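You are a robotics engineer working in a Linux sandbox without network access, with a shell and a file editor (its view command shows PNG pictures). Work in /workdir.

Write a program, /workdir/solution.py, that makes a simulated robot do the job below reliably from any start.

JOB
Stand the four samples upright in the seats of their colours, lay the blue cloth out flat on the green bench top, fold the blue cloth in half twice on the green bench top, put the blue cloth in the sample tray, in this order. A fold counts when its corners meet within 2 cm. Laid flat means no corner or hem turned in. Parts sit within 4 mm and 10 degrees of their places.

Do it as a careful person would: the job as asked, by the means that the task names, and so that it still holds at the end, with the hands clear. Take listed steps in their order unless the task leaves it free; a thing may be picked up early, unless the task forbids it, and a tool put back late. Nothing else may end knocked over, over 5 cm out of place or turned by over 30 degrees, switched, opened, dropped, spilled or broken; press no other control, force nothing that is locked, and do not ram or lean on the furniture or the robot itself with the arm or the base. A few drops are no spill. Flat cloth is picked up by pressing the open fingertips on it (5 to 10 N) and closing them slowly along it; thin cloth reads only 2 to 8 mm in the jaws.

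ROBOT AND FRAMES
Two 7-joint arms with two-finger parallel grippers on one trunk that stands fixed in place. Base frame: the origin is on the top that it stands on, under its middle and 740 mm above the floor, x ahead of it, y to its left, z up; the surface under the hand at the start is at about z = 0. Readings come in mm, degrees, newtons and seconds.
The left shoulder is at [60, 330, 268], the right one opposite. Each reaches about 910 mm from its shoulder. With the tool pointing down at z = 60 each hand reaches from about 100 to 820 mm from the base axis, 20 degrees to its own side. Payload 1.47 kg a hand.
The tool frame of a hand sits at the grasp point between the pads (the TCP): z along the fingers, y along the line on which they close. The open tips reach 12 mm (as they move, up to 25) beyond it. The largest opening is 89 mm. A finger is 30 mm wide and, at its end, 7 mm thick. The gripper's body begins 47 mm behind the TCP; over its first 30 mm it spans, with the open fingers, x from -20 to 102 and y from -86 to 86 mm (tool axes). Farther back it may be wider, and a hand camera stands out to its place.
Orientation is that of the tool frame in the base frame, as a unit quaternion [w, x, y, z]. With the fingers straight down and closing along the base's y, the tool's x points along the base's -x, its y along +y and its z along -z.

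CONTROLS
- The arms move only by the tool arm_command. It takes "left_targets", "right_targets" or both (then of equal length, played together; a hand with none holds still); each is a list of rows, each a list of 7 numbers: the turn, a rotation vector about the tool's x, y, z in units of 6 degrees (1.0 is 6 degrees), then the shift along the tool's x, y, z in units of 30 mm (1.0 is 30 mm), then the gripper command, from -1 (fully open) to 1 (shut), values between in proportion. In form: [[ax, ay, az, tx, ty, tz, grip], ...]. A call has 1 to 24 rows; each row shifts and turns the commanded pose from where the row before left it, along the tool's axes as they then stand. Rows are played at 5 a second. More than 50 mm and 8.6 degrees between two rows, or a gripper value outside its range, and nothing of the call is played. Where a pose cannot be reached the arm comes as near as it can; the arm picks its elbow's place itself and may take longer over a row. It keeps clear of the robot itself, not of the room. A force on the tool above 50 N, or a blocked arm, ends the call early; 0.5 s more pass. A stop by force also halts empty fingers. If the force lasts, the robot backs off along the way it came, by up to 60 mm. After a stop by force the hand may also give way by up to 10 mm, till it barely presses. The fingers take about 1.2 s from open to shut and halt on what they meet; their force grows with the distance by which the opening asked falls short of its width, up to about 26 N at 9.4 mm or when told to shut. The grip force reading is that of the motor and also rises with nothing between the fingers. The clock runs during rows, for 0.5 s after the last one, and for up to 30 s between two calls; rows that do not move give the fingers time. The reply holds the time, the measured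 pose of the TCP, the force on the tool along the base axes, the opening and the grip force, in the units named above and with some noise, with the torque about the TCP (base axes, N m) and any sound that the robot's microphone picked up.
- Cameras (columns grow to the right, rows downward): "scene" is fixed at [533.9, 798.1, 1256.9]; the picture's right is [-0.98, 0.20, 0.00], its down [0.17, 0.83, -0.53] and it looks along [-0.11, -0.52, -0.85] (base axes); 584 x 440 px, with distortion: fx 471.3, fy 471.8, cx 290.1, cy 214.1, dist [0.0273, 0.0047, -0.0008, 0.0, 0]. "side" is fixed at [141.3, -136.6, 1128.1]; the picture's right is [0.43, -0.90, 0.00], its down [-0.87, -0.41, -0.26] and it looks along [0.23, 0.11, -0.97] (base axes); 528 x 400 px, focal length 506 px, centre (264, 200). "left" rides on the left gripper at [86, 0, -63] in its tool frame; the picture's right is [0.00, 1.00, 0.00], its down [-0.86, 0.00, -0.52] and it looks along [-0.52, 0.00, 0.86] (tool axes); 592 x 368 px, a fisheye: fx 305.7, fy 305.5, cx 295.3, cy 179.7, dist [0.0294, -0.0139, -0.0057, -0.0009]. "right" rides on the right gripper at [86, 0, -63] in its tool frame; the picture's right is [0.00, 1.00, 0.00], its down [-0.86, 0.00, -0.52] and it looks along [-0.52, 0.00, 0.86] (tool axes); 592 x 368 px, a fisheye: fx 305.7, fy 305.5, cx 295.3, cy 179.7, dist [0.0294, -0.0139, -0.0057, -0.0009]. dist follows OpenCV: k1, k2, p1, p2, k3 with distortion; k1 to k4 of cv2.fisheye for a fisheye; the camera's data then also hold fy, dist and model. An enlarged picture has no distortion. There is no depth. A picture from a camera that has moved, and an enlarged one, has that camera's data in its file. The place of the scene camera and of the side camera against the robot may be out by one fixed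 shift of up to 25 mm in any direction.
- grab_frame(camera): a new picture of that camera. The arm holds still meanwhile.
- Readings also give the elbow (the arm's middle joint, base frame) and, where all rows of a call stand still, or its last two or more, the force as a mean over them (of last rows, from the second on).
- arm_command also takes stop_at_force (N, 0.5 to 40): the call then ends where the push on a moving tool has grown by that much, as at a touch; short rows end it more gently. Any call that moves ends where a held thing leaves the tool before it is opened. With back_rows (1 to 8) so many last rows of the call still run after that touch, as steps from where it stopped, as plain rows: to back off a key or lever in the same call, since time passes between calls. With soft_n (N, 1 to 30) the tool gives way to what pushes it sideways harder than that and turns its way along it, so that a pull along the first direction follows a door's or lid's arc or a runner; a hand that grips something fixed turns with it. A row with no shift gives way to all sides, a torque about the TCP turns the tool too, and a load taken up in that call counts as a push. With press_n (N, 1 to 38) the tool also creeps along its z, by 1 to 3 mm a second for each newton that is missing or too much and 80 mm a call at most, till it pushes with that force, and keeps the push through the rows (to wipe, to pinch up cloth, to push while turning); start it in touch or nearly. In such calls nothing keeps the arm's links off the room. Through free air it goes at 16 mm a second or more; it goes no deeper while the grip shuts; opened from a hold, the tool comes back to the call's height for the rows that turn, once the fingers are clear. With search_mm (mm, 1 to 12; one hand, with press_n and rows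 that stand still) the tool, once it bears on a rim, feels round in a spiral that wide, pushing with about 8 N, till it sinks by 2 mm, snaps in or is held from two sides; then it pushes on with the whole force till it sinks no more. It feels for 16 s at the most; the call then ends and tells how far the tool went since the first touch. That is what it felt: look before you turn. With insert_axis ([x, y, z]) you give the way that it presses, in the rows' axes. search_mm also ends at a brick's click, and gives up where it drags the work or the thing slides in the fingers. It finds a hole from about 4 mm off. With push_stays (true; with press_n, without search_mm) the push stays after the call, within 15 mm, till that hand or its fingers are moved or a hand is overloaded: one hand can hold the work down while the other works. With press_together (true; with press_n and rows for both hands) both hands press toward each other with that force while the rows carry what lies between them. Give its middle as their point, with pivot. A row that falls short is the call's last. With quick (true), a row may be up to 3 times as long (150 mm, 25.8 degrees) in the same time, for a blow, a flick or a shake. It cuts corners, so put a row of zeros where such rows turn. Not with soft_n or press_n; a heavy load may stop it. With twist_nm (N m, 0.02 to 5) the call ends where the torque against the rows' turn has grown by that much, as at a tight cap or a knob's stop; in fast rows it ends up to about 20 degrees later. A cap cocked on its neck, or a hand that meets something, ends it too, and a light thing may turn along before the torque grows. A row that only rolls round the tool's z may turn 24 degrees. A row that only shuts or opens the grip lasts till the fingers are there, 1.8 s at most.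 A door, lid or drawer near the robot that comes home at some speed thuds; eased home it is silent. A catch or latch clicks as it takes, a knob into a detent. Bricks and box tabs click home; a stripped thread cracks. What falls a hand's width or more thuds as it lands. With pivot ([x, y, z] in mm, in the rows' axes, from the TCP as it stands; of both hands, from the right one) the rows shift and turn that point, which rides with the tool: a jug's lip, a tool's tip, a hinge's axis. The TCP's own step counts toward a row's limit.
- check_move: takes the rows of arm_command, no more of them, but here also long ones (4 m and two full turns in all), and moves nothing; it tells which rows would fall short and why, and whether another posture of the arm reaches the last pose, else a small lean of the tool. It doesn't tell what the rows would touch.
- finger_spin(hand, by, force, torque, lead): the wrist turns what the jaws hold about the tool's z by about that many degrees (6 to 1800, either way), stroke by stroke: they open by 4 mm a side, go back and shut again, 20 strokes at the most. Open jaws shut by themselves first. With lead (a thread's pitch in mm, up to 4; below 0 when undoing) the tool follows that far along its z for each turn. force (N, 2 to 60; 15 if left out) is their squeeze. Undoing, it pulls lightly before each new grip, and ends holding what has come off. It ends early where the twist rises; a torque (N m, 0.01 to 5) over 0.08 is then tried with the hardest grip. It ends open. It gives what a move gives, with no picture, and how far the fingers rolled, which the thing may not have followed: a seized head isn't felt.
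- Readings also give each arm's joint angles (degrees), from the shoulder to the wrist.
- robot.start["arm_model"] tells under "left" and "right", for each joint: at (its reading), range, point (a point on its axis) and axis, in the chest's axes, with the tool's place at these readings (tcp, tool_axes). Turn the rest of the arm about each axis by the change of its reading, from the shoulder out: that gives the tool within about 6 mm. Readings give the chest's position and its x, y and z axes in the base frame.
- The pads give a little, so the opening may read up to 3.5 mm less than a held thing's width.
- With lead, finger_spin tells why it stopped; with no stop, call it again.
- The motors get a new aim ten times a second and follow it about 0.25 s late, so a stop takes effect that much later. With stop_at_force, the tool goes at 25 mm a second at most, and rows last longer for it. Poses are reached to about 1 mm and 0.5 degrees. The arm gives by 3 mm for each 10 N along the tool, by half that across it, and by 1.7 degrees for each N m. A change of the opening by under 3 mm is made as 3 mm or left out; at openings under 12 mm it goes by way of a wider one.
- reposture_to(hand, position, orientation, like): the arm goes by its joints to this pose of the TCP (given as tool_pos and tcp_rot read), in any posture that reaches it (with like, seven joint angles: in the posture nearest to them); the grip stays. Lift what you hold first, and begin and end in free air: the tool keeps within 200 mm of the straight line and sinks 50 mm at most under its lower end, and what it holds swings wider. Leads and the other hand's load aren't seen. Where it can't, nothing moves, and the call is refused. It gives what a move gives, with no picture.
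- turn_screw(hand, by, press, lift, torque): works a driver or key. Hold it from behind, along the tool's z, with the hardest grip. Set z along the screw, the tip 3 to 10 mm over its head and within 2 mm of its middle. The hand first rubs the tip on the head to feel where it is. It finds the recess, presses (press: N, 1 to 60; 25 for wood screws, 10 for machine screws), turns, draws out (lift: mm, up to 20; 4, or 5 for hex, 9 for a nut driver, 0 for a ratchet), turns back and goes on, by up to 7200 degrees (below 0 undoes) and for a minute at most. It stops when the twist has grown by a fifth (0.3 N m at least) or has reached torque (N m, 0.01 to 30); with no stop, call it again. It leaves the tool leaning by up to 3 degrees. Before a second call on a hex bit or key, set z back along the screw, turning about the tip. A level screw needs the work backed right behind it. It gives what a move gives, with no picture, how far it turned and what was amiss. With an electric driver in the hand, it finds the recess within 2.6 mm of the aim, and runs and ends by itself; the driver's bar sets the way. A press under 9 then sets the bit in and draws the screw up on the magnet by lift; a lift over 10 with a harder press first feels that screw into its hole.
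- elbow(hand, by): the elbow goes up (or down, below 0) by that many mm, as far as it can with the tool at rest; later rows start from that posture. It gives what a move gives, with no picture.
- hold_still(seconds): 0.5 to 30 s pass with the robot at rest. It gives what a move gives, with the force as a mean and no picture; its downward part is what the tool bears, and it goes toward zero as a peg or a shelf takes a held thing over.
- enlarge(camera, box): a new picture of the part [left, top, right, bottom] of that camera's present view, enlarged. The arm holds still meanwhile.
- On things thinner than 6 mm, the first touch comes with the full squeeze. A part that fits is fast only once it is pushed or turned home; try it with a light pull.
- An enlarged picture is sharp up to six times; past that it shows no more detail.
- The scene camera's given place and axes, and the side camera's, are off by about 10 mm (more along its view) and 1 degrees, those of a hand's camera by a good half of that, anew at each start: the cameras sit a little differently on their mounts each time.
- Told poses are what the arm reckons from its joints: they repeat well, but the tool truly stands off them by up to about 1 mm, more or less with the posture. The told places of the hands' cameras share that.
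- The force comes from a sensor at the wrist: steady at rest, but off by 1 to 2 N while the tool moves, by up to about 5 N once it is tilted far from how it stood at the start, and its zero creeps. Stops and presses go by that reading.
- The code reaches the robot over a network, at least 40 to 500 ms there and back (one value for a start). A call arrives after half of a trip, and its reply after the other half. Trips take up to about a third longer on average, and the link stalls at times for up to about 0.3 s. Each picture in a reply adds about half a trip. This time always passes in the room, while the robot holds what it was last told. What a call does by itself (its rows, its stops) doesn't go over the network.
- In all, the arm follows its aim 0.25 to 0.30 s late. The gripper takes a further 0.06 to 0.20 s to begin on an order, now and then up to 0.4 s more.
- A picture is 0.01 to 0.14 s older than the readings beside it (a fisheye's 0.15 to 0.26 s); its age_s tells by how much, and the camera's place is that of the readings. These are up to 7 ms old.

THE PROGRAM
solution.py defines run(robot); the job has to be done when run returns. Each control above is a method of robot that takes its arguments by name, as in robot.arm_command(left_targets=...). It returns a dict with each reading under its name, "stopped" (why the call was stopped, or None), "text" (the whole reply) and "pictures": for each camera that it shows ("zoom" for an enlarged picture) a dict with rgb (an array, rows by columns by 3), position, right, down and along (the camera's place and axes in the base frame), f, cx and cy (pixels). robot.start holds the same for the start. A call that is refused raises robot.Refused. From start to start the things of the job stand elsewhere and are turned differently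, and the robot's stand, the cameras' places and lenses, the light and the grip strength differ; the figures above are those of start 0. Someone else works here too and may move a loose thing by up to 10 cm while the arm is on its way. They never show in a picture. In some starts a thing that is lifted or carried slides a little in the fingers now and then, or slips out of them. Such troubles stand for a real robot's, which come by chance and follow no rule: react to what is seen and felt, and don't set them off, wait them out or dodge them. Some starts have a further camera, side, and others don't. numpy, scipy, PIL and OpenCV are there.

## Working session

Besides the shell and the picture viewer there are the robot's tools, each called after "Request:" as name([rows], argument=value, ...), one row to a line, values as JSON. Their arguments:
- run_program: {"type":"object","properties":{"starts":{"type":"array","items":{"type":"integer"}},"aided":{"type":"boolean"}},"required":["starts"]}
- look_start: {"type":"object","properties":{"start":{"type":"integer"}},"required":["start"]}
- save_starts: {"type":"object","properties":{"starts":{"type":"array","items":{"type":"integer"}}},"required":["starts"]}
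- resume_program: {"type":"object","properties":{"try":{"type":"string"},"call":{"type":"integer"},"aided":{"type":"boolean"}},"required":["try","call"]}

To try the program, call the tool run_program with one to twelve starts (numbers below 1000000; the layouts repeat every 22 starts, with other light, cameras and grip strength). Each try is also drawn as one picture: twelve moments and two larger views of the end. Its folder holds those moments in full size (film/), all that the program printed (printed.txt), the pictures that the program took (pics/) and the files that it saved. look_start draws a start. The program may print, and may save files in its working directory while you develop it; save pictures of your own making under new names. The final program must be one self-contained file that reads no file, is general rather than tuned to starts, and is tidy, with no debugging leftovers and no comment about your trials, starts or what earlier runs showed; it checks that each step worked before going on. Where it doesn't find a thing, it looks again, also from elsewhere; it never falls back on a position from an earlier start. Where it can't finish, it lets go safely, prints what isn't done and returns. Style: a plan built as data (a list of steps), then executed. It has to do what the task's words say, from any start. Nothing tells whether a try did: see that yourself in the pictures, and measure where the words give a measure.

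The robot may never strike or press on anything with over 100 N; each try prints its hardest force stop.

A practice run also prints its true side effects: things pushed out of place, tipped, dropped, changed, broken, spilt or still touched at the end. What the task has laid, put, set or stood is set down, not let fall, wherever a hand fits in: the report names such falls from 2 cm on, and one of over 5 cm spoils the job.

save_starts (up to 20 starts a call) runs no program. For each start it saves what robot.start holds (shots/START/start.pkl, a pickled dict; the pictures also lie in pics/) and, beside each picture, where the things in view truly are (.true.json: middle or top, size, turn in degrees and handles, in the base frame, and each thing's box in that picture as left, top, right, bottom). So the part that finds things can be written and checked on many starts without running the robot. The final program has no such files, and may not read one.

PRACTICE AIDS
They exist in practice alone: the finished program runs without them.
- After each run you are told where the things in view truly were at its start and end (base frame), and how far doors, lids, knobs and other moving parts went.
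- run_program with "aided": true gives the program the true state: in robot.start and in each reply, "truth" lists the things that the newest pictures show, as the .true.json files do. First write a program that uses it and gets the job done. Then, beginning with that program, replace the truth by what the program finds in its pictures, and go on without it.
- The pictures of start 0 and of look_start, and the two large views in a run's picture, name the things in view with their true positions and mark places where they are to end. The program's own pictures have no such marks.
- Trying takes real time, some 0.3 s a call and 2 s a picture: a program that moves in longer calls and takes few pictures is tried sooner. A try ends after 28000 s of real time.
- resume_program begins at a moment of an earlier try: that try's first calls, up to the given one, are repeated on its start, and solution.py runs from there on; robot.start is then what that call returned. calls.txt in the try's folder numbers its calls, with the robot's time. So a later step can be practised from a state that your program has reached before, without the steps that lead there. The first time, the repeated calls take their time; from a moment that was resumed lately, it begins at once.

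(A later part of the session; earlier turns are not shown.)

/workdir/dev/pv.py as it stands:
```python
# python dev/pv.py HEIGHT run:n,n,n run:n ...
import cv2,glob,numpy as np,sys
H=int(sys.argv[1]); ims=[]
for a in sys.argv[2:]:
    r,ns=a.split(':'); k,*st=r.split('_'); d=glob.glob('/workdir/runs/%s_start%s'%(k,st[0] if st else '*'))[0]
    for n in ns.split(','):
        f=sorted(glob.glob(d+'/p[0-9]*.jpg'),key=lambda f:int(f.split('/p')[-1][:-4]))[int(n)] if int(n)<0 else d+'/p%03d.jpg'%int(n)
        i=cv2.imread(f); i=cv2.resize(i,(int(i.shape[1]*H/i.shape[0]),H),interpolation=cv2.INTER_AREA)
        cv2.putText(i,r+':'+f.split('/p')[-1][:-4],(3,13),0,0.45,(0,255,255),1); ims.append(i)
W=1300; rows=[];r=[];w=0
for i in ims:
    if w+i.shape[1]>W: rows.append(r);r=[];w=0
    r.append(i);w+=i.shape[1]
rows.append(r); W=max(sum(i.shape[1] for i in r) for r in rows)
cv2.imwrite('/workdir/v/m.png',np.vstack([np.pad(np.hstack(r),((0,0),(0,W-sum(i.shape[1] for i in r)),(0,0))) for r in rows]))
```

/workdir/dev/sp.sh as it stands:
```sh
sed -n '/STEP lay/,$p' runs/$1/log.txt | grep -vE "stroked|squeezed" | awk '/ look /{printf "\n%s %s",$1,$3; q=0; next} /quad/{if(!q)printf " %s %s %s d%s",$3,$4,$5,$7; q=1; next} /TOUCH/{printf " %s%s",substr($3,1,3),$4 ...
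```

Request:
run_program(starts=[92,93,94,95,96,97,99,100])

```text
start 92: the program ran to its end; ended at 1253 s after 614 calls; force stops 0; side effects: none; picture: runs/132_start92/film.png
truly, at the start (base frame, mm): green handle middle [290.0, 652.0, 30.0], turned -87.0 degrees; red runner middle [195.0, 651.0, 20.0], turned -87.0 degrees; brass ferrule middle [184.0, 741.0, 27.0], turned -87.0 degrees; black end cap middle [280.0, 741.0, 16.0], turned -87.0 degrees; blue cloth middle [133.0, -165.0, 22.0], its own corners [[142.0, -166.0, 1.0], [189.0, -252.0, 28.0], [119.0, -257.0, 1.0], [19.0, -88.0, 1.0]], 26% lying open; green bench top top [295.0, 245.0, 0.0], turned -90.0 degrees; sample tray top [257.0, 700.0, 4.0], turned -87.0 degrees; sample tray middle [227.0, 698.0, 14.0], turned -87.0 degrees
truly, at the end (base frame, mm): green handle middle [94.0, 778.0, 31.0], turned -89.0 degrees; red runner middle [97.0, 719.0, 21.0], turned -87.0 degrees; brass ferrule middle [100.0, 662.0, 28.0], turned -85.0 degrees; black end cap middle [104.0, 604.0, 17.0], turned -86.0 degrees; blue cloth middle [523.0, -20.0, 5.0], its own corners [[444.0, 154.0, 1.0], [495.0, 150.0, 5.0], [518.0, -236.0, 1.0], [422.0, -169.0, 1.0]], 57% lying open; green bench top top [295.0, 245.0, 0.0], turned -90.0 degrees; sample tray top [258.0, 700.0, 4.0], turned -87.0 degrees
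Could not lay the cloth flat: the cloth does not lie flat
Not done: lay the cloth flat; fold the cloth once; fold the cloth again; check the tray; put the cloth in the tray; check the cloth in the tray; check the samples

start 93: the program ran to its end; ended at 1267 s after 602 calls; force stops 0; side effects: none; picture: runs/132_start93/film.png
truly, at the start (base frame, mm): green handle middle [285.0, 641.0, 30.0], turned -19.0 degrees; red runner middle [249.0, 553.0, 20.0], turned -19.0 degrees; brass ferrule middle [163.0, 578.0, 27.0], turned -19.0 degrees; black end cap middle [198.0, 666.0, 16.0], turned -19.0 degrees; blue cloth middle [185.0, -172.0, 26.0], its own corners [[196.0, -171.0, 1.0], [189.0, -288.0, 7.0], [232.0, -222.0, 52.0], [94.0, -61.0, 2.0]], 20% lying open; green bench top top [345.0, 195.0, 0.0], turned -90.0 degrees; sample tray top [228.0, 629.0, 4.0], turned -19.0 degrees; sample tray middle [218.0, 601.0, 14.0], turned -19.0 degrees
truly, at the end (base frame, mm): green handle middle [94.0, 506.0, 31.0], turned -22.0 degrees; red runner middle [148.0, 487.0, 21.0], turned -20.0 degrees; brass ferrule middle [203.0, 469.0, 28.0], turned -20.0 degrees; black end cap middle [258.0, 449.0, 17.0], turned -20.0 degrees; blue cloth middle [545.0, -37.0, 7.0], its own corners [[596.0, -189.0, 22.0], [451.0, 32.0, 1.0], [418.0, 52.0, 6.0], [574.0, -199.0, 1.0]], 33% lying open; green bench top top [345.0, 195.0, 0.0], turned -90.0 degrees; sample tray top [228.0, 629.0, 4.0], turned -19.0 degrees
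Could not fold the cloth again: the fold's corners do not meet
Could not lay the cloth flat: the cloth does not lie flat
Not done: lay the cloth flat; fold the cloth once; fold the cloth again; check the tray; put the cloth in the tray; check the cloth in the tray; check the samples

start 94: the program ran to its end; ended at 1271 s after 590 calls; force stops 0; side effects: none; picture: runs/132_start94/film.png
truly, at the start (base frame, mm): green handle middle [226.0, 604.0, 30.0], turned -52.0 degrees; red runner middle [148.0, 550.0, 20.0], turned -53.0 degrees; brass ferrule middle [89.0, 618.0, 27.0], turned -52.0 degrees; black end cap middle [167.0, 672.0, 16.0], turned -52.0 degrees; blue cloth middle [216.0, -97.0, 24.0], its own corners [[213.0, -100.0, 3.0], [248.0, -190.0, 25.0], [156.0, -162.0, 3.0], [126.0, 23.0, 2.0]], 23% lying open; green bench top top [345.0, 245.0, 0.0], turned -90.0 degrees; sample tray top [172.0, 625.0, 4.0], turned -52.0 degrees; sample tray middle [148.0, 607.0, 14.0], turned -52.0 degrees
truly, at the end (base frame, mm): green handle middle [-8.0, 597.0, 31.0], turned -53.0 degrees; red runner middle [27.0, 550.0, 21.0], turned -51.0 degrees; brass ferrule middle [63.0, 504.0, 28.0], turned -52.0 degrees; black end cap middle [98.0, 459.0, 17.0], turned -51.0 degrees; blue cloth middle [174.0, 630.0, 12.0], its own corners [[186.0, 734.0, 11.0], [184.0, 738.0, 6.0], [184.0, 738.0, 5.0], [192.0, 739.0, 5.0]], 24% lying open; green bench top top [345.0, 245.0, 0.0], turned -90.0 degrees; sample tray top [172.0, 625.0, 4.0], turned -53.0 degrees; sample tray middle [148.0, 607.0, 14.0], turned -53.0 degrees
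Could not fold the cloth once: the fold's corners do not meet
Done.

start 95: the program ran to its end; ended at 614 s after 300 calls; force stops 0; side effects: none; picture: runs/132_start95/film.png
truly, at the start (base frame, mm): green handle middle [239.0, 626.0, 30.0], turned -5.0 degrees; red runner middle [226.0, 532.0, 20.0], turned -5.0 degrees; brass ferrule middle [136.0, 535.0, 27.0], turned -5.0 degrees; black end cap middle [149.0, 629.0, 16.0], turned -5.0 degrees; blue cloth middle [164.0, -154.0, 19.0], its own corners [[159.0, -167.0, 1.0], [194.0, -268.0, 13.0], [179.0, -233.0, 1.0], [24.0, -58.0, 1.0]], 29% lying open; green bench top top [345.0, 195.0, 0.0], turned -90.0 degrees; sample tray top [187.0, 601.0, 4.0], turned -5.0 degrees; sample tray middle [184.0, 571.0, 14.0], turned -5.0 degrees
truly, at the end (base frame, mm): green handle middle [85.0, 450.0, 31.0], turned -7.0 degrees; red runner middle [143.0, 444.0, 21.0], turned -7.0 degrees; brass ferrule middle [200.0, 439.0, 28.0], turned -5.0 degrees; black end cap middle [258.0, 433.0, 17.0], turned -8.0 degrees; blue cloth middle [180.0, 587.0, 11.0], its own corners [[117.0, 695.0, 5.0], [120.0, 696.0, 6.0], [90.0, 508.0, 24.0], [118.0, 694.0, 5.0]], 24% lying open; green bench top top [345.0, 195.0, 0.0], turned -90.0 degrees; sample tray top [186.0, 600.0, 4.0], turned -5.0 degrees; sample tray middle [184.0, 570.0, 14.0], turned -5.0 degrees
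Done.

start 96: the program ran to its end; ended at 605 s after 278 calls; force stops 0; side effects: none; picture: runs/132_start96/film.png
truly, at the start (base frame, mm): green handle middle [222.0, 587.0, 30.0], turned 97.0 degrees; red runner middle [317.0, 594.0, 20.0], turned 97.0 degrees; brass ferrule middle [333.0, 505.0, 27.0], turned 97.0 degrees; black end cap middle [238.0, 498.0, 16.0], turned 97.0 degrees; blue cloth middle [176.0, -153.0, 23.0], its own corners [[178.0, -164.0, 1.0], [222.0, -289.0, 3.0], [211.0, -192.0, 66.0], [114.0, -47.0, 1.0]], 23% lying open; green bench top top [345.0, 95.0, 0.0], turned -90.0 degrees; sample tray top [258.0, 541.0, 4.0], turned 97.0 degrees; sample tray middle [288.0, 545.0, 14.0], turned 97.0 degrees
truly, at the end (base frame, mm): green handle middle [428.0, 476.0, 31.0], turned 97.0 degrees; red runner middle [420.0, 532.0, 21.0], turned 96.0 degrees; brass ferrule middle [412.0, 590.0, 28.0], turned 95.0 degrees; black end cap middle [405.0, 648.0, 17.0], turned 95.0 degrees; blue cloth middle [260.0, 539.0, 15.0], its own corners [[324.0, 631.0, 5.0], [305.0, 594.0, 5.0], [331.0, 623.0, 10.0], [331.0, 627.0, 6.0]], 22% lying open; green bench top top [345.0, 95.0, 0.0], turned -90.0 degrees; sample tray top [258.0, 541.0, 4.0], turned 97.0 degrees; sample tray middle [287.0, 545.0, 14.0], turned 97.0 degrees
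Done.

start 97: the program ran to its end; ended at 608 s after 270 calls; force stops 0; side effects: none; picture: runs/132_start97/film.png
truly, at the start (base frame, mm): green handle middle [267.0, 494.0, 30.0], turned -99.0 degrees; red runner middle [174.0, 514.0, 20.0], turned -99.0 degrees; brass ferrule middle [183.0, 604.0, 27.0], turned -99.0 degrees; black end cap middle [276.0, 584.0, 16.0], turned -99.0 degrees; blue cloth middle [137.0, -79.0, 24.0], its own corners [[156.0, -78.0, 1.0], [148.0, -187.0, 31.0], [162.0, -126.0, 59.0], [86.0, 54.0, 2.0]], 21% lying open; green bench top top [295.0, 245.0, 0.0], turned -90.0 degrees; sample tray top [245.0, 548.0, 4.0], turned -99.0 degrees; sample tray middle [215.0, 553.0, 14.0], turned -99.0 degrees
truly, at the end (base frame, mm): green handle middle [102.0, 660.0, 31.0], turned -100.0 degrees; red runner middle [92.0, 602.0, 21.0], turned -100.0 degrees; brass ferrule middle [84.0, 545.0, 28.0], turned -99.0 degrees; black end cap middle [75.0, 488.0, 17.0], turned -98.0 degrees; blue cloth middle [250.0, 546.0, 10.0], its own corners [[323.0, 620.0, 5.0], [328.0, 618.0, 5.0], [338.0, 610.0, 5.0], [341.0, 610.0, 5.0]], 24% lying open; green bench top top [295.0, 245.0, 0.0], turned -90.0 degrees; sample tray top [246.0, 548.0, 4.0], turned -99.0 degrees; sample tray middle [216.0, 553.0, 14.0], turned -99.0 degrees
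Done.

start 99: the program ran to its end; ended at 830 s after 396 calls; force stops 0; side effects: none; picture: runs/132_start99/film.png
truly, at the start (base frame, mm): green handle middle [219.0, 400.0, 30.0], turned -175.0 degrees; red runner middle [215.0, 495.0, 20.0], turned -175.0 degrees; brass ferrule middle [304.0, 508.0, 27.0], turned -175.0 degrees; black end cap middle [308.0, 413.0, 16.0], turned -175.0 degrees; blue cloth middle [58.0, -173.0, 23.0], its own corners [[52.0, -179.0, 1.0], [114.0, -257.0, 28.0], [100.0, -235.0, 47.0], [-75.0, -101.0, 1.0]], 24% lying open; green bench top top [295.0, 145.0, 0.0], turned -90.0 degrees; sample tray top [266.0, 434.0, 4.0], turned -175.0 degrees
truly, at the end (base frame, mm): green handle middle [339.0, 600.0, 31.0], turned -176.0 degrees; red runner middle [215.0, 494.0, 20.0], turned -175.0 degrees; brass ferrule middle [342.0, 495.0, 11.0], turned -84.0 degrees; black end cap middle [308.0, 412.0, 16.0], turned -175.0 degrees; blue cloth middle [58.0, -173.0, 23.0], its own corners [[52.0, -179.0, 1.0], [114.0, -257.0, 28.0], [100.0, -235.0, 47.0], [-75.0, -101.0, 1.0]], 24% lying open; green bench top top [295.0, 145.0, 0.0], turned -90.0 degrees; sample tray top [266.0, 434.0, 4.0], turned -175.0 degrees; sample tray middle [263.0, 464.0, 14.0], turned -175.0 degrees
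Could not stand the ferrule in its seat: the ferrule is not in its seat
Could not stand the ferrule in its seat: the ferrule is not in its seat
Could not stand the ferrule in its seat: the ferrule is not in its seat
Could not stand the ferrule in its seat: the ferrule is not in its seat
Not done: stand the ferrule in its seat; stand the runner in its seat; stand the end cap in its seat; find room for the cloth; lay the cloth flat; fold the cloth once; fold the cloth again; check the tray; put the cloth in the tray; check the cloth in the tray; check the samples

start 100: the program ran to its end; ended at 754 s after 358 calls; force stops 0; side effects: none; picture: runs/132_start100/film.png
truly, at the start (base frame, mm): green handle middle [108.0, 588.0, 30.0], turned 150.0 degrees; red runner middle [159.0, 668.0, 20.0], turned 150.0 degrees; brass ferrule middle [240.0, 628.0, 27.0], turned 150.0 degrees; black end cap middle [188.0, 548.0, 16.0], turned 150.0 degrees; blue cloth middle [158.0, -163.0, 28.0], its own corners [[156.0, -145.0, 1.0], [218.0, -251.0, 25.0], [207.0, -181.0, 75.0], [34.0, -87.0, 2.0]], 21% lying open; green bench top top [345.0, 245.0, 0.0], turned -90.0 degrees; sample tray top [166.0, 589.0, 4.0], turned 150.0 degrees; sample tray middle [181.0, 615.0, 14.0], turned 150.0 degrees
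truly, at the end (base frame, mm): green handle middle [294.0, 755.0, 16.0], turned -125.0 degrees; red runner middle [159.0, 668.0, 20.0], turned 150.0 degrees; brass ferrule middle [240.0, 628.0, 27.0], turned 150.0 degrees; black end cap middle [188.0, 548.0, 16.0], turned 150.0 degrees; blue cloth middle [158.0, -163.0, 28.0], its own corners [[156.0, -145.0, 1.0], [218.0, -251.0, 25.0], [207.0, -181.0, 75.0], [34.0, -87.0, 2.0]], 21% lying open; green bench top top [345.0, 245.0, 0.0], turned -90.0 degrees; sample tray top [166.0, 589.0, 4.0], turned 150.0 degrees; sample tray middle [181.0, 615.0, 14.0], turned 150.0 degrees
Could not stand the handle in its seat: the handle is not in its seat
Could not stand the handle in its seat: the handle is not in its seat
Could not stand the handle in its seat: the handle is not in its seat
Could not stand the handle in its seat: the handle is not in its seat
Not done: stand the handle in its seat; stand the ferrule in its seat; stand the runner in its seat; stand the end cap in its seat; find room for the cloth; lay the cloth flat; fold the cloth once; fold the cloth again; check the tray; put the cloth in the tray; check the cloth in the tray; check the samples
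```

```bash
cd /workdir; for s in 92 93 94 95 96 97 99 100; do echo; echo "== $s"; sh dev/sp.sh 132_start$s | cut -c1-120; echo; grep -hE "FOLD|TRAY|TROUBLE|CRASH|END real|width" runs/132_start$s/log.txt | cut -c1-140; done
```

```text
== 92

#157 0.25 p3.6/
#173 0.25 DRAG  p2.2/
#189 0.55 ENDS 399 p2.5/2.9/ T
#206 0.52 ENDS 372 p2.2/2.2/ T
#224 0.82 HEM 388 p2.2/2.5/ T
#240 0.84 p2.5/2.2/ F
#256 0.95 [6,15,3,15] [3,22,2,2] [0,9,0,0] d8.7 tug2
#266 0.99 [1,4,0,2] [2,30,1,0] [0,17,0,0] d4.6 smo1
#278 0.98 [3,5,-0,6] [1,25,2,1] [0,27,0,0] d4.4 HEM 392 p2.2/2.5/ T
#294 0.97 [0,9,2,5] [2,31,5,15] [0,20,0,0] d10.1 tug0
#304 0.99 [-3,5,4,1] [2,31,3,12] [0,0,0,0] d7.1 smo1
#316 0.97 [9,6,2,-1] [2,23,2,30] [0,0,0,27] d1.85 smo3 SLIP
#328 0.99 [3,5,1,1] [3,27,3,0] [0,0,0,0] d1.82 FLIP  p2.5/2.2/ F
#345 0.91 [-15,9,46,-2] [5,28,20,34] [0,0,34,0] d50.6 HEM 349 shortright shortright shortright shortright shortright sho
#360 0.91 [-15,10,44,-2] [5,27,20,34] [0,0,35,0] d50.2 p1.1/ p1.4/
#385 0.34 ENDS 373 p3.6/4.3/ T
#404 0.54 HEM 289 p11./2.2/ F
#427 0.52 DRAG  p2.5/
#443 0.36 ENDS 333 p3.2/10./ T
#462 0.46 ENDS 322 p2.5/11./ T
#484 0.38 HEM 250 p2.9/7.9/ T
#507 0.37 ENDS 350 p2.5/3.2/ T
#525 0.28 DRAG  p3.2/
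#543 0.29 ENDS 297 p2.9/2.9/ T
#561 0.66 ENDS 386 p8.3/2.5/ T shortleft shortleft shortleft shortleft
#584 0.42 HEM 385 p10./2.2/ T
#601 0.59 HEM 392 p2.9/4.3/ T

#612 TROUBLE lay the cloth flat the cloth does not lie flat 
#614 END real 3246

== 93

#97 0.21 p2.4/
#113 0.23 DRAG  p1.7/
#129 0.32 ENDS 310 p3.7/2.7/ T
#146 0.56 ENDS 304 p1.4/2.7/ SLIP T
#165 0.37 ENDS 388 p3.7/4.1/ T
#182 0.44 ENDS 306 p3.1/9.5/ T shortleft STOP
#203 0.31 DRAG  p3.7/
#219 0.31 DRAG  p2.7/
#235 0.40 ENDS 365 p2.4/6.8/ T
#254 0.48 HEM 306 p2.4/2.0/ T
#271 0.49 HEM 282 p2.0/2.0/ T
#290 0.46 HEM 264 p2.0/11./ T
#312 0.47 DRAG  p2.0/
#328 0.38 ENDS 381 p1.4/6.5/ T
#344 0.36 ENDS 367
#355 0.36 p9.2/
#374 0.35 DRAG  p2.4/
#390 0.40 ENDS 418 p2.7/11./ T
#411 0.53 HEM 277 p2.7/6.1/ F
#430 0.57 HEM 281 p2.0/2.0/ T
#448 0.95 [0,5,13,11] [22,8,14,1] [20,0,0,0] d4.5 tug0 short13
#461 0.97 [3,0,8,5] [20,5,10,2] [19,0,0,0] d18.9 smo0
#473 0.98 [1,-1,8,3] [1,6,9,2] [0,0,0,0] d17.4 tug1
#483 1.00 [-1,-2,2,7] [0,4,6,1] [0,0,5,0] d12.2 smo2
#495 1.00 [-0,2,2,2] [0,5,0,3] [0,0,0,0] d13.9 squ0
#505 1.01 [-2,0,0,-0] [1,4,1,2] [0,0,0,0] d0.10 p6.5/2.0/
#524 0.51 FOLD
#534 0.48
#547 0.25 FOLD
#554 0.26 p4.4/
#572 0.32 DRAG  p2.7/
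#588 0.35 ENDS 332 p2.4/3.7/ T

#524 FOLD [0.28,1.50,-0.41,1.72] 2.4 [3.2,1.10,1.64,7.6] 0 
#547 FOLD [-0.53,-0.20,-5.5,0.98] 2.0 [3.1,0.65,0.79,3.3] 152 
#547 TROUBLE fold the cloth again the fold's corners do not meet 
#600 TROUBLE lay the cloth flat the cloth does not lie flat 
#602 END real 3429

== 94

#95 0.22 p9.6/
#113 0.27 DRAG  p2.0/
#129 0.66 HEM 250 p3.2/2.4/ F
#149 0.74 HEM 260 p2.4/2.0/ F
#168 0.73 HEM 258 p2.4/2.4/ F
#187 0.78 HEM 323 p2.4/1.6/ T
#204 0.96 [0,1,7,8] [46,0,29,2] [49,0,18,0] d6.2 smo0
#216 0.96 [0,2,2,8] [42,0,30,2] [47,0,23,0] d8.0 smo2
#228 0.97 [0,2,0,8] [43,0,1,3] [47,0,0,0] d7.9 HEM 388 p2.0/2.4/ T
#244 0.98 [1,5,1,8] [17,1,10,4] [11,0,0,0] d5.9 tug0
#254 0.99 [1,2,-0,6] [12,0,6,4] [5,0,0,0] d1.02 smo0
#266 0.99 [-1,2,2,5] [12,0,6,2] [8,0,0,0] d2.4 tug2
#276 1.00 [2,2,-4,3] [11,0,6,1] [7,0,0,0] d2.8 HEM 387 p10./2.0/ F
#293 0.98 [-1,0,0,15] [6,14,3,0] [0,0,0,0] d6.6 tug2
#303 0.99 [2,-0,-5,9] [8,4,4,1] [0,0,0,0] d5.1 p2.0/2.0/
#319 0.51 FOLD
#326 0.51 p2.0/
#342 0.42 HEM 292 p5.2/6.8/ F
#359 0.54 HEM 305 p3.2/3.6/ F
#378 0.55 HEM 357 p2.4/7.6/ T
#396 0.96 [2,10,8,9] [8,9,2,11] [0,9,0,0] d19.1 smo1
#408 0.98 [3,1,2,7] [4,4,4,10] [0,5,0,0] d9.2 tug2
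#420 1.00 [4,1,-1,1] [4,4,2,6] [0,6,0,0] d9.3 squ0
#432 1.00 [2,2,-2,0] [3,6,1,5] [0,7,0,0] d1.30 HEM 392 p1.6/4.0/ F
#448 0.99 [7,2,-4,1] [3,5,3,5] [0,10,0,0] d6.4 tug2
#458 1.00 [4,1,-5,0] [3,6,1,4] [0,9,0,0] d4.3 smo1
#470 1.00 [2,-0,-2,3] [3,2,2,4] [0,3,0,0] d1.25 HEM 310 p2.4/2.0/ T
#487 0.96 [1,12,2,17] [5,1,7,1] [9,0,0,0] d8.2 tug0
#498 1.00 [-0,-3,4,0] [4,1,8,4] [7,0,0,0] d7.0 smo0
#510 1.00 [-1,-3,4,0] [3,1,7,4] [0,0,0,0] d7.4 p6.4/2.0/
#529 0.50 FOLD
#539 0.47
#552 0.25 FOLD
#562 0.25 FOLD p5.2/ short10
#587 0.24 TRAY

#319 FOLD [0.24,-2.0,-4.4,7.8] 2.9 [5.5,3.7,0.98,4.7] 97 
#319 TROUBLE fold the cloth once the fold's corners do not meet 
#529 FOLD [0.19,-1.43,-9.1,4.6] 4.6 [4.0,0.58,3.4,8.1] 0 
#552 FOLD [-1.34,-5.0,-2.2,1.94] 2.3 [2.1,1.50,2.3,3.4] 0 
#562 FOLD [-0.94,-5.3,-2.2,2.5] 2.3 [2.00,1.27,2.7,3.8] 0 
#571 width 37.8
#587 TRAY [4.0,-16.2,-0.87,-16.6] 4.4 [5.1,3.3,5.9,7.1] 0 [92.1,104] 
#590 END real 2986

== 95

#98 0.28 p6.5/
#114 0.30 DRAG  p2.4/
#130 0.64 HEM 262 p2.9/1.9/ F
#148 0.79 HEM 308 p2.4/1.9/ T
#166 0.89 [34,7,40,3] [1,0,6,9] [0,0,0,0] d12.3 HEM 354 p1.9/1.9/ F
#183 0.96 [-2,3,7,4] [45,3,4,6] [0,0,0,0] d9.3 HEM 381 p7.9/1.9/ T
#200 0.98 [-2,9,4,2] [26,0,6,3] [28,0,0,0] d5.3 tug0
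#210 1.00 [-5,1,3,1] [22,0,1,2] [27,0,0,0] d5.1 smo0
#222 1.00 [-3,1,2,3] [3,1,3,3] [0,0,0,0] d4.3 p1.9/1.9/
#240 0.52 FOLD
#250 0.48
#263 0.26 FOLD
#273 0.26 FOLD p4.0/ short10
#297 0.24 TRAY

#240 FOLD [0.39,2.1,-0.73,7.3] 1.90 [2.6,0.61,2.1,5.6] 0 
#263 FOLD [-0.92,4.9,-2.6,-0.22] 3.0 [1.96,3.1,1.86,0.35] 0 
#273 FOLD [-0.73,4.6,-3.7,-0.23] 2.2 [1.96,3.2,2.2,0.70] 0 
#282 width 44.2
#297 TRAY [12.8,0.30,-28.4,-4.7] 17.3 [10.2,4.7,23.1,4.7] 0 [88.7,110] 
#300 END real 1597

== 96

#95 0.23 p6.1/
#111 0.25 DRAG  p2.7/
#127 0.49 ENDS 399 p2.3/3.0/ T
#144 0.50 ENDS 391 p2.7/1.5/ T
#165 0.75 HEM 388 p1.9/1.9/ F
#181 0.96 [5,-0,4,11] [1,7,6,22] [0,0,0,0] d1.62 tug2
#191 0.99 [3,0,-0,4] [0,2,5,24] [0,0,0,0] d2.4 smo3
#203 0.99 [-0,1,2,5] [1,4,5,1] [0,0,0,0] d2.2 p1.9/1.9/
#219 0.51 FOLD
#230 0.48
#242 0.25 FOLD
#252 0.25 FOLD p6.8/ short13
#275 0.22 TRAY

#219 FOLD [-1.19,2.7,-0.36,3.6] 3.0 [6.8,1.56,1.40,3.5] 35 
#242 FOLD [-3.2,-0.16,-0.86,-1.80] 3.1 [2.5,0.72,2.2,3.0] 0 
#252 FOLD [-2.1,-0.25,-1.27,-0.64] 3.0 [3.0,0.98,1.77,3.1] 0 
#261 width 43.0
#275 TRAY [-11.5,-31.3,5.9,-5.2] 26.5 [35.5,1.19,3.2,4.2] 0 [95.5,99.7] 
#278 END real 1601

== 97

#102 0.19 p10./
#121 0.20 DRAG  p3.7/
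#137 0.55 HEM 387 p3.1/10./ F
#157 0.58 HEM 388 p2.8/1.9/ T
#173 0.98 [-0,2,-1,7] [2,7,18,3] [0,0,0,0] d1.72 tug0
#183 1.01 [-3,0,-0,1] [2,5,17,1] [0,0,4,0] d1.22 smo2
#195 1.01 [-2,-1,-2,0] [2,6,2,2] [0,0,0,0] d1.47 p1.9/1.9/
#211 0.51 FOLD
#221 0.48
#234 0.26 FOLD
#244 0.26 FOLD p6.5/ short10
#267 0.23 TRAY

#211 FOLD [0.87,1.12,-0.67,3.2] 2.8 [7.4,1.15,0.61,3.0] 0 
#234 FOLD [-2.6,4.6,-0.13,0.97] 2.1 [1.49,2.2,2.6,4.6] 0 
#244 FOLD [-2.1,5.1,-1.15,1.03] 2.5 [1.11,2.6,2.6,4.8] 0 
#253 width 52.0
#267 TRAY [8.4,4.7,-6.2,-38.7] 8.7 [0.54,12.7,5.0,0.87] 9 [87.8,102] 
#270 END real 1589

== 99

#140 TROUBLE stand the ferrule in its seat the ferrule is not in its seat 
#224 TROUBLE stand the ferrule in its seat the ferrule is not in its seat 
#309 TROUBLE stand the ferrule in its seat the ferrule is not in its seat 
#394 TROUBLE stand the ferrule in its seat the ferrule is not in its seat 
#396 END real 1246

== 100

#94 TROUBLE stand the handle in its seat the handle is not in its seat 
#182 TROUBLE stand the handle in its seat the handle is not in its seat 
#268 TROUBLE stand the handle in its seat the handle is not in its seat 
#356 TROUBLE stand the handle in its seat the handle is not in its seat 
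#358 END real 1082
```

```bash
cd /workdir; python dev/pv.py 260 132_94:587 132_95:273,282,297 132_96:252,261,275 132_97:267 132_93:547 132_94:319; sed -n 1,200p runs/132_start99/log.txt | sed -n '/STEP stand the ferrule/,+16p' | head -22 | cut -c1-170; echo; sed -n 2,18p runs/132_start100/log.txt | cut -c1-170
```

```text
#32 STEP stand the ferrule in its seat t69
#32 grip ferrule (80,0,0) 2.5
#35 seat ferrule [-0.16,-0.27] 0.90
#38 hover ferrule [-0.24,0.04] 0.96
#42 gripped t88 ([305,507,50],[0,0,0],14.8)
#43   STOPPED stopped in row 4 (left hand): the held thing left the tool; the commanded pose is now the measured one
#44 FAILED t92 ([223,591,96],[0,0,0],0.00)
#50 outline [267,473] 9 0.55
#53 ends (0.03,0.77)
#60 sample ferrule [305,507] 0.86
#60 sample runner [216,494] 0.91
#60 sample end cap [309,412] 0.60
#60 survey 20 [-0.71,0.40,-0.05,-1.04,1.37,-7.0] ([267,434],185) {ferrule:[305,507] runner:[216,495] end cap:[309,413]} {ferrule:189 runner:189 end cap:189}
#60 grip ferrule (80,0,0) 2.7
#63 seat ferrule [0.20,-0.54] 0.90
#66 hover ferrule [-0.18,0.70] 0.96
#69 gripped t145 ([306,508,49],[0,0,0],15.2)
#142 STEP stand the ferrule in its seat t297
#142 grip ferrule (80,0,0) 2.8
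#145 seat ferrule [0.26,-0.53] 0.90
#148 hover ferrule [10.1,4.7] 0.39
#151 outline [270,475] 9 0.53

#4 outline [185,621] 150 0.63
#7 ends (0.79,0.05)
#14 sample handle [110,595] 0.71
#14 sample ferrule [244,634] 0.89
#14 sample runner [163,675] 0.94
#14 sample end cap [192,554] 0.77
#14 survey 24 [-0.32,-0.23,-0.09,1.80,4.0,4.2] ([166,589],150) {handle:[108,588] ferrule:[240,627] runner:[159,668] end cap:[189,548]} {handle:152 ferrule:150 runner:150 
#14 grip handle (90,0,0) 0.80
#17 seat handle [-0.33,0.06] 0.58
#20 hover handle [-0.30,0.05] 0.81
#23 gripped t55 ([107,587,55],[0,0,0],26.5)
#25   STOPPED stopped in row 14 (left hand): the held thing left the tool; the commanded pose is now the measured one
#25 FAILED t60 ([321,685,103],[0,0,0],13.2)
#31 outline [178,616] 150 0.59
#34 ends (0.80,0.05)
#41 sample handle [189,546] 0.38
#41 sample ferrule [240,628] 0.90
```

View /workdir/v/m.png

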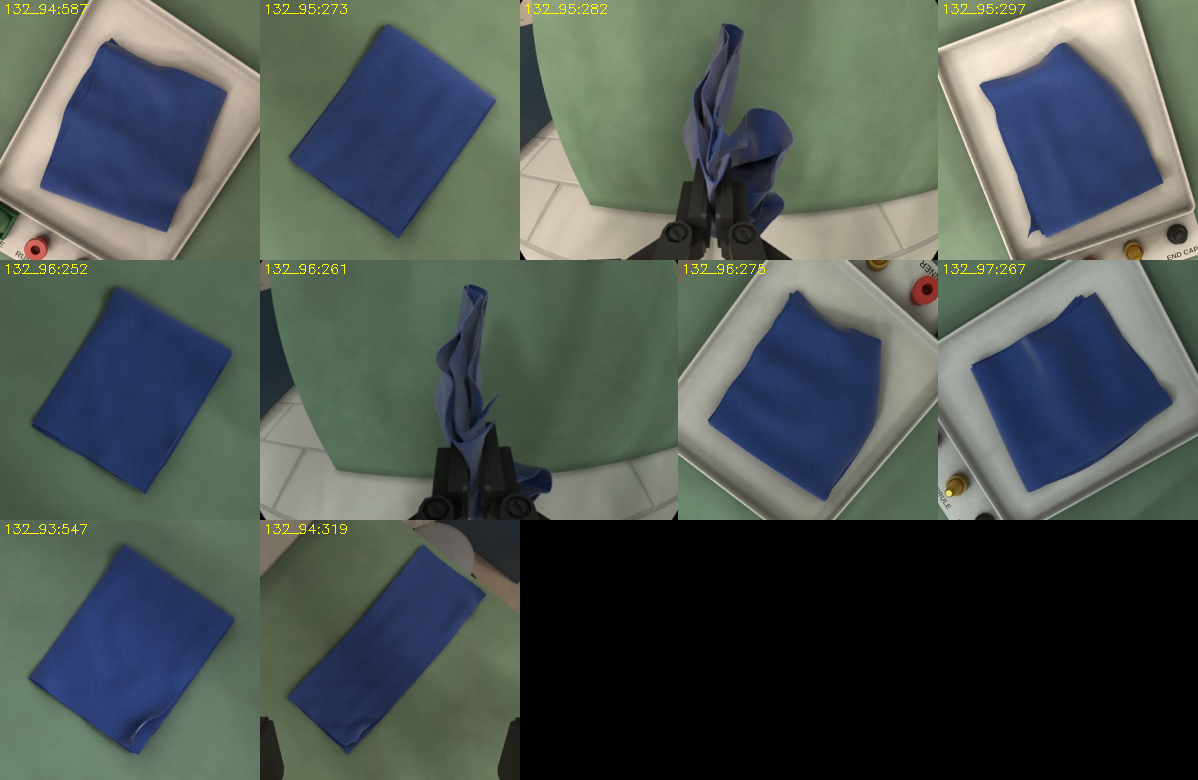

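```bash
cd /workdir; sed -n 46,142p src/c_tray.py; cat src/d_samples.py
```

```text
def colours(view):
    """How much each pixel is of each sample's colour, and of none, taking the tray as white."""
    rgb = cv2.GaussianBlur(view.rgb.astype(np.float32), (0, 0), 0.8)
    light = rgb.min(-1)
    rgb = rgb / np.median(rgb[light >= np.percentile(light, 85)], 0) + 0.03
    r, g, b = np.moveaxis(rgb, -1, 0)
    warm, yellow = (r - g) / (r + g), (g - b) / (g + b)
    share = {'red': ramp(warm, 0.1, 0.3) * (1 - ramp(yellow, 0.15, 0.25)),
             'brass': ramp(yellow, 0.07, 0.23) * ramp(warm, -0.04, 0.02),
             'green': ramp(-warm, 0.03, 0.15), 'deep green': ramp(-warm, 0.12, 0.3)}
    share['black'] = (1 - ramp(rgb.max(-1), 0.22, 0.5)) * (1 - np.max(list(share.values()), 0))
    share['any'] = np.max(list(share.values()), 0)
    share['dark'] = 1 - rgb.min(-1)
    return share


def mid_height(body):
    return (body[0][0, 2] + body[-1][0, 2]) / 2


def silhouette(view, bodies, place, yaw, level):
    """The polygons that bodies cover at a level, as the camera sees them."""
    return [hull(view.cast(np.vstack(pair) @ spin(yaw * UP).T + at(place, 0), level))
            for body in bodies for pair in zip(body, body[1:])]


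def match_outline(view, inside, outside, bodies, guess, yaw, reach, blur, screen=None):
    """Where, within reach, the bodies' outline best parts much of one image from little of another."""
    level, step = mid_height(bodies[0]), blur / 3
    solids = silhouette(view, bodies, guess, yaw, level)
    half = np.abs(np.vstack(solids) - guess).max() + 3 * blur
    stencil = Grid(guess, half, step)
    depth = depth_inside(stencil.fill(*solids), step)
    band = depth * np.exp(-(depth / blur) ** 2 / 2)
    if screen is not None:
        band *= 1 - 0.99 * stencil.fill(view.cast(screen, level))
    grid = Grid(guess, half + reach, step)
    inner, outer = (correlate(view.plan(grid, level, image), side / side.sum())
                    for image, side in ((inside, np.maximum(band, 0)), (outside, np.minimum(band, 0))))
    return grid.peak(np.where(norm(grid.points() - guess) <= reach, inner - outer, -1))


def locate(view, share, colour, bodies, guess, yaw, reach, screen=None, tint=0):
    """The place of bodies of a colour, perhaps partly behind a screen, and their match, up to 1.

    The last fit goes by darkness, with tint times the colour added where shadows would mislead it.
    """
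    own = share[colour] + share['black'] * (colour == 'green')
    place, score = match_outline(view, own, share['any'], bodies, guess, yaw, reach, 3, screen)
    if norm(place - guess) > 8:
        place, score = match_outline(view, own, share['any'], bodies, place, yaw, 12, 3, screen)
    sharp = share['dark'] + tint * share[colour]
    for reach in (4, 2):
        place, _ = match_outline(view, sharp, sharp, bodies, place, yaw, reach, 1, screen)
    return place, score


def tray_outline(view):
    """The middle and the heading (up to half a turn) of the best white rectangle, and its contrast."""
    grid = Grid([250, 500], 520, 5)
    rgb = view.plan(grid, 15).astype(np.float32)
    light = rgb.min(-1)
    bench = np.median(light[rgb[..., 1] > 1.15 * rgb[..., ::2].max(-1)])
    light = ramp(light, 1.1 * bench, 1.6 * bench)
    stencil, best = Grid([0, 0], 230, 5), (None, 0, -np.inf)
    for yaw in range(0, 180, 3):
        depth = depth_inside(stencil.fill(turned(TRAY_OUTLINE - TRAY_OUTLINE.mean(0), yaw)), 5)
        inner, outer = (depth > 0) & (depth < 30), (depth < 0) & (depth > -20)
        match = correlate(light, inner / inner.sum() - outer / outer.sum())
        match[(np.abs(grid.points() - [250, 500]) > 330).any(-1)] = -np.inf
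        middle, contrast = grid.peak(np.maximum(match, -1))
        if contrast > best[2]:
            best = middle, yaw, contrast
    return best


def adjust(sightings, mount, tray, places):
    """Fits the camera's mount, the tray's pose and the samples' places to the sightings.

    A sighting is a picture, a sample's name or a seat's place in the tray, its height and the ray to it.
    """
    def unpack(x):
        return x[:6], Tray(x[6:8], x[8]), dict(zip(places, x[9:].reshape(-1, 2)))

    def errors(x):
        mount_, tray_, places_ = unpack(x)
        out = [mount_ / [0.7, 0.7, 0.7, 5, 5, 8], (x - start)[6:] / 100]
        for picture, key, level, ray in sightings:
            view = View(picture, mount_)
            place = places_[key] if key in places_ else tray_.to_base(key)
            out.append((view.cast(view.eye + view.axes @ ray, level) - place) / (norm(ray) / 700))
        return np.concatenate(out)

    start = np.r_[mount, tray.origin, tray.yaw, np.ravel(list(places.values()))]
    return unpack(least_squares(errors, start, loss='cauchy', f_scale=2).x)


# the hand's turn against the sample, its pitch, and how far the sample is off the middle of the pads
Grip = namedtuple('Grip', 'turn pitch aside')


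def clearance(obstacles, place, rotation, opening):
    """The least distance from the points to the fingers and the gripper's body."""
    points = (obstacles - place) @ rotation
    points[:, 1] = abs(points[:, 1])
    tip, half = tip_reach(opening), opening / 2
    boxes = [((-15, half, -47), (15, half + thick, tip - back)) for back, thick in ((0, 7), (6, 13), (18, 22))]
    boxes.append(((-20, 0, -130), (102, 86, -47)))
    return min(norm(np.maximum(0, np.maximum(low - points, points - high))).min() for low, high in boxes)


def grip_pose(sample, place, yaw, grip):
    """The TCP's pose that has the sample's axis between the pads, with the tips at the grip's height."""
    rotation = pointing(yaw + grip.turn, grip.pitch)
    middle = at(place + grip.aside * toward(yaw + grip.turn), sample.grip_height + 12)
    return middle - rotation[:, 2] * (tip_reach(sample.width) - 12), rotation


def filled(view, share, sample, tray):
    """Whether a sample's colour shows beyond its seat in a slanting view, or in the middle of a wide seat."""
    place = tray.to_base(sample.place)
    grid = Grid(place, 70, 0.5)
    body, seat = (depth_inside(grid.fill(*silhouette(view, [outlines], place, tray.yaw, FLOOR)), grid.step)
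                  for outlines in (sample.body, sample.seat))
    part = seat > 14 if seat.max() > 14 else (body > 1.5) & (seat < -2)
    cover = view.plan(grid, FLOOR, np.float32(share[sample.seat_colour]))[part]
    LOG('  cover', sample.name, len(cover), cover.sum() / max(1, len(cover)))  #dev
    return cover.sum() > 0.25 * len(cover)


class Eye:
    """The left hand's camera."""

    def __init__(self, arms):
        self.arms = arms
        self.mount = np.zeros(6)
        self.lens = None

    def hover(self, spot, height, turn=0, pitch=20, nearest=300, other=None):
        """Brings the camera over a spot, or as near to it as is easy for the arm, and the other hand to its goal."""
        offset = spot - SHOULDER['left']
        spot = SHOULDER['left'] + unit(offset) * max(norm(offset), nearest)
        rotation = pointing(heading(offset) + 180 + turn, pitch)
        goals = {'left': Way(at(spot, height) - rotation @ CAMERA, rotation, WIDE)}
        self.arms.travel(goals | ({'right': other} if other else {}), 200, within=15)

    def look(self):
        self.lens = self.arms.picture('left')
        return View(self.lens, self.mount)

    def zoom(self, point, radius):
        """An enlarged view of what lies within the radius of a point."""
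        rotation = self.arms.rotation('left')
        right, down, along = (rotation @ spin([0, -31.1, 0]) @ spin(90 * UP)).T
        now = dict(self.lens, position=self.arms.place('left') + rotation @ CAMERA, right=right, down=down, along=along)
        rim = View(now, self.mount).pixels(point + at(radius * toward(np.arange(0, 360, 30)), 0))
        size = np.array(self.lens['rgb'].shape[1::-1])
        half = min(np.ptp(rim, axis=0).max(), size[1]) / 2
        middle = np.clip((rim.min(0) + rim.max(0)) / 2, half, size - half)
        return View(self.arms.picture('left', [int(v) for v in (*(middle - half), *(middle + half))]), self.mount)


class SampleWork:
    """Finds the tray and its samples, and stands each sample in its seat."""

    def __init__(self, arms, eye):
        self.arms, self.eye = arms, eye
        self.tray = None
        self.places = {}
        self.yaws = {}
        self.seated = set()

    def landmark(self, sample):
        """The colour and the bodies that are to be seen at a sample's seat."""
        if sample.name in self.seated:
            return sample.colour, [sample.body, sample.seat]
        return sample.seat_colour, [sample.seat]

    def locate_seat(self, view, share, sample, reach):
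        tray = self.tray
        screen = tray.rim(2) if reach < 20 else None
        return locate(view, share, *self.landmark(sample), tray.to_base(sample.place), tray.yaw, reach, screen, tint=1)

    def locate_loose(self, view, share, sample, reach):
        return locate(view, share, sample.colour, [sample.body], self.places[sample.name], self.yaws[sample.name], reach)

    def find_tray(self):
        """Looks for the tray from high up, and tells its ends apart by the seats."""
        for bearing, radius in ((45, 390), (75, 360), (15, 390), (45, 520)):
            self.eye.hover(SHOULDER['left'] + radius * toward(bearing), 690 if radius < 400 else 600, pitch=18)
            middle, yaw, contrast = tray_outline(self.eye.look())
            LOG('outline', middle, yaw, contrast)  #dev
            if contrast < 0.25:
                continue
            self.eye.hover(middle, 540)
            view = self.eye.zoom(at(middle, 15), 230)
            share = colours(view)
            trays = [Tray(middle - turned(TRAY_OUTLINE.mean(0), a), a) for a in (yaw, yaw + 180)]
            scores = [np.mean([locate(view, share, *self.landmark(s), tray.to_base(s.place), tray.yaw, 40)[1]
                               for s in SAMPLES]) for tray in trays]
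            LOG('ends', scores)  #dev
            if max(scores) > 0.4:
                self.tray = trays[np.argmax(scores)]
                return view
        raise Failure('the sample tray was not found')

    def survey(self):
        """Measures the tray and the loose samples from three sides, and the camera's mount with them."""
        pictures = [self.find_tray().picture]
        middle = self.tray.to_base([0, -80])
        for turn in (-85, 85):
            self.eye.hover(middle, 340, turn, nearest=220)
            pictures.append(self.eye.zoom(at(middle, 15), 165).picture)
        shares = [colours(View(picture)) for picture in pictures]
        loose = [s for s in SAMPLES if s.name not in self.seated]
        self.yaws = {s.name: self.tray.yaw for s in loose}
        self.places = {}
        for sample in loose:
            place, score = locate(View(pictures[0], self.eye.mount), shares[0], sample.colour, [sample.body],
                                  self.tray.to_base([0, -30]), self.tray.yaw, 210)
            LOG('sample', sample.name, place, score)  #dev
            if score > 0.5:
                self.places[sample.name] = place
        for reach in (40, 6):
            sightings = []
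            for picture, share in zip(pictures, shares):
                sightings += self.sight(View(picture, self.eye.mount), share, reach)
            self.eye.mount, self.tray, self.places = adjust(sightings, self.eye.mount, self.tray, self.places)
            for sample in loose:
                if sample.period and sample.name in self.places:
                    self.yaws[sample.name] = self.find_yaw(sample, pictures, shares)
        LOG('survey', len(sightings), self.eye.mount, self.tray, self.places, self.yaws)  #dev

    def sight(self, view, share, reach):
        """The lines of sight to the seats and to the loose samples that a view shows."""
        found = [(s.place, self.landmark(s)[1][0], *self.locate_seat(view, share, s, reach)) for s in SAMPLES]
        found += [(s.name, s.body, *self.locate_loose(view, share, s, reach)) for s in SAMPLES if s.name in self.places]
        return [(view.picture, key, mid_height(body), (at(place, mid_height(body)) - view.eye) @ view.axes)
                for key, body, place, score in found if score > 0.5]

    def find_yaw(self, sample, pictures, shares):
        yaws = self.tray.yaw + np.arange(0, sample.period, 10)
        fits = [sum(match_outline(View(picture, self.eye.mount), share['green'], share['green'], [sample.body],
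                                  self.places[sample.name], yaw, 4, 1.2)[1]
                    for picture, share in zip(pictures, shares)) for yaw in yaws]
        yaw = heading(fits @ toward(yaws * 360 / sample.period)) * sample.period / 360
        return self.tray.yaw + wrap(yaw - self.tray.yaw, sample.period)

    def obstacles(self, held):
        """Points on everything near the tray that the hand has to keep clear of."""
        rim = self.tray.rim(-1)
        points = [*np.linspace(rim, np.roll(rim, 1, 0), 50)]
        points += [ring + at(SHOULDER['left'], 0) for ring in lathe(*((z, 70) for z in range(20, 260, 30)))]
        for sample in SAMPLES:
            if sample is not held:
                seat = self.tray.to_base(sample.place)
                for body, place in ((sample.seat, seat), (sample.body, self.places.get(sample.name, seat))):
                    points += [ring @ spin(self.tray.yaw * UP).T + at(place, 0) for ring in body]
        return np.vstack(points)

    def choose_grip(self, sample):
        """The grip that leaves most room, both for taking the sample and for seating it."""
        obstacles = self.obstacles(sample)
        ends = ((self.places[sample.name], self.yaws[sample.name], sample.width + 24),
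                (self.tray.to_base(sample.place), self.tray.yaw, sample.width + 8))

        def cost(grip):
            total = abs(grip.pitch) / 2 + 1.5 * abs(grip.aside)
            for place, yaw, opening in ends:
                pose = grip_pose(sample, place, yaw, grip)
                cramped = max(0, 205 - norm(wrist('left', *pose)))
                turn = abs(twist('left', *pose))
                tight = max(0, 7 - clearance(obstacles, *pose, opening))
                total += 3 * cramped + tight ** 2 + turn / 30 + max(0, turn - 130)
            return total

        grips = product(range(0, 360, sample.period or 10), range(0, -31, -5), range(-8, 9, 4))
        best = min((Grip(*grip) for grip in grips), key=cost)
        LOG('grip', sample.name, best, cost(best))  #dev
        return best

    def view_seat(self, sample):
        view = self.eye.zoom(at(self.tray.to_base(sample.place), 25), 60)
        return view, colours(view)

    def holds(self, sample):
        return abs(self.arms.opening('left') - sample.width) < 5

    def take(self, sample, grip):
        """Grips a standing sample and lifts it: the pose at which it was gripped, or None."""
        arms, known = self.arms, self.places[sample.name]
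        place, rotation = grip_pose(sample, known, self.yaws[sample.name], grip)
        arms.travel({'left': Way(place + 70 * UP, rotation, sample.width + 24)}, 110)
        view = self.eye.zoom(at(known, mid_height(sample.body)), 55)
        seen, score = self.locate_loose(view, colours(view), sample, 12)
        LOG('hover', sample.name, (seen - known) @ rotation[:2, :2], score)  #dev
        if score < 0.5 or norm(seen - known) > 9:
            return None
        goal = Way(place + at(seen - known, 0), rotation)
        blocked = arms.go('left', Way(goal.place + 45 * UP, rotation)) or arms.go('left', goal, stop_at_force=6)
        if not blocked and arms.settle({'left': goal}, 0.7) < 3:
            arms.go('left', Way(opening=sample.width + 4), Way(opening=0), rows=4)
            ST(arms, 'gripped', 'left')  #dev
            if self.holds(sample):
                arms.shift('left', LIFT * UP, step=15)
                return goal
            arms.go('left', Way(opening=sample.width + 24), rows=4)
        arms.shift('left', 70 * UP)
        return None

    def lower(self, sample, goal, beyond):
        """Carries the held sample over a goal and lowers it till it bears: how high above the goal, or None."""
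        arms = self.arms
        over = Way(goal.place + LIFT * UP, goal.rotation)
        if arms.go('left', *arms.arc('left', over, 0), step=25) or not self.holds(sample):
            return None
        arms.settle({'left': over}, 0.5)
        arms.go('left', Way(goal.place - beyond * UP, goal.rotation), step=3, stop_at_force=4)
        ST(arms, 'lowered', 'left'); LOG('   off', arms.place('left') - goal.place)  #dev
        return arms.place('left')[2] - goal.place[2] if self.holds(sample) else None

    def insert(self, sample, goal):
        """Lowers the held sample into its seat, feeling for the way in if it meets the seat's top."""
        arms = self.arms
        height = self.lower(sample, goal, 1)
        if height is not None and height > 4:
            arms.go('left', Way(), rows=4, press_n=8, search_mm=4, insert_axis=(goal.rotation.T @ -UP).tolist())
            ST(arms, 'SEARCHED', 'left'); LOG('   off', arms.place('left') - goal.place, arms.readings['stopped'])  #dev
        return height is not None and arms.place('left')[2] <= goal.place[2] + 4

    def release(self):
        self.arms.finish({'left': [Way(opening=self.arms.opening('left') + 8), Way()]}, rows=3)
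        self.arms.finish({'left': [Way(self.arms.place('left') + 70 * UP)]}, step=20)

    def try_to_seat(self, sample):
        """Looks at the seat, brings the sample there and looks again; what does not go in is put back."""
        arms, tray = self.arms, self.tray
        grip = self.choose_grip(sample)
        place, rotation = grip_pose(sample, tray.to_base(sample.place), tray.yaw, grip)
        arms.travel({'left': Way(place + 70 * UP, rotation, sample.width + 24)}, 130)
        seen, score = self.locate_seat(*self.view_seat(sample), sample, 12)
        off = seen - tray.to_base(sample.place)
        LOG('seat', sample.name, off, score)  #dev
        if score < 0.4 or norm(off) > 7:
            return False
        origin = self.take(sample, grip)
        if origin is None:
            return False
        if not self.insert(sample, Way(place + at(off * (norm(off) < 2.5), 0), rotation)):
            ST(arms, 'FAILED', 'left')  #dev
            arms.finish({'left': [Way(at(arms.place('left'), place[2] + LIFT + 10))]}, step=15)
            if self.holds(sample):
                self.lower(sample, origin, 8)
            self.release()
            return False
        self.release()
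        return filled(*self.view_seat(sample), sample, tray)

    def filled_seats(self):
        """Looks at the row of seats at a slant, past the fingers: the samples that stand where they should."""
        tray = self.tray
        middle = tray.to_base([0, -160])
        post = min((tray.to_base([0, y]) for y in (-360, 40)), key=lambda p: abs(norm(p - SHOULDER['left']) - 400))
        bearing = wrap(heading(middle - post) - heading(post - SHOULDER['left']))
        turn = np.clip(bearing, -85, 85)
        self.eye.hover(post, 380, turn, pitch=20 + 25 * toward(bearing - turn)[0])
        view = self.eye.zoom(at(middle, 25), 130)
        share = colours(view)
        return {sample.name for sample in SAMPLES if filled(view, share, sample, tray)}

    def stand(self, sample):
        """Stands a sample in its seat; after a try that failed, everything is measured anew."""
        for attempt in range(5):
            if sample.name in self.seated:
                return
            if attempt or sample.name not in self.places:
                self.survey()
            seat = self.tray.to_base(sample.place)
            if norm(self.places.get(sample.name, seat) - seat) > 20:
                done = self.try_to_seat(sample)
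            else:
                done = sample.name in self.filled_seats()
                LOG('LOST?', done, TRUE({'end cap': 'black end cap', 'runner': 'red runner', 'ferrule': 'brass ferrule', 'handle': 'green handle'}[sample.name]))  #dev
            if done:
                self.seated.add(sample.name)
                self.places.pop(sample.name, None)
                return
        raise Failure(f'the {sample.name} is not in its seat')

    def confirm(self):
        """Fails unless every seat is filled; the tray is measured anew if it is not where it was."""
        if len(self.filled_seats()) < len(SAMPLES):
            self.survey()
            self.seated = self.filled_seats()
        if len(self.seated) < len(SAMPLES):
            raise Failure('a sample has left its seat')
```

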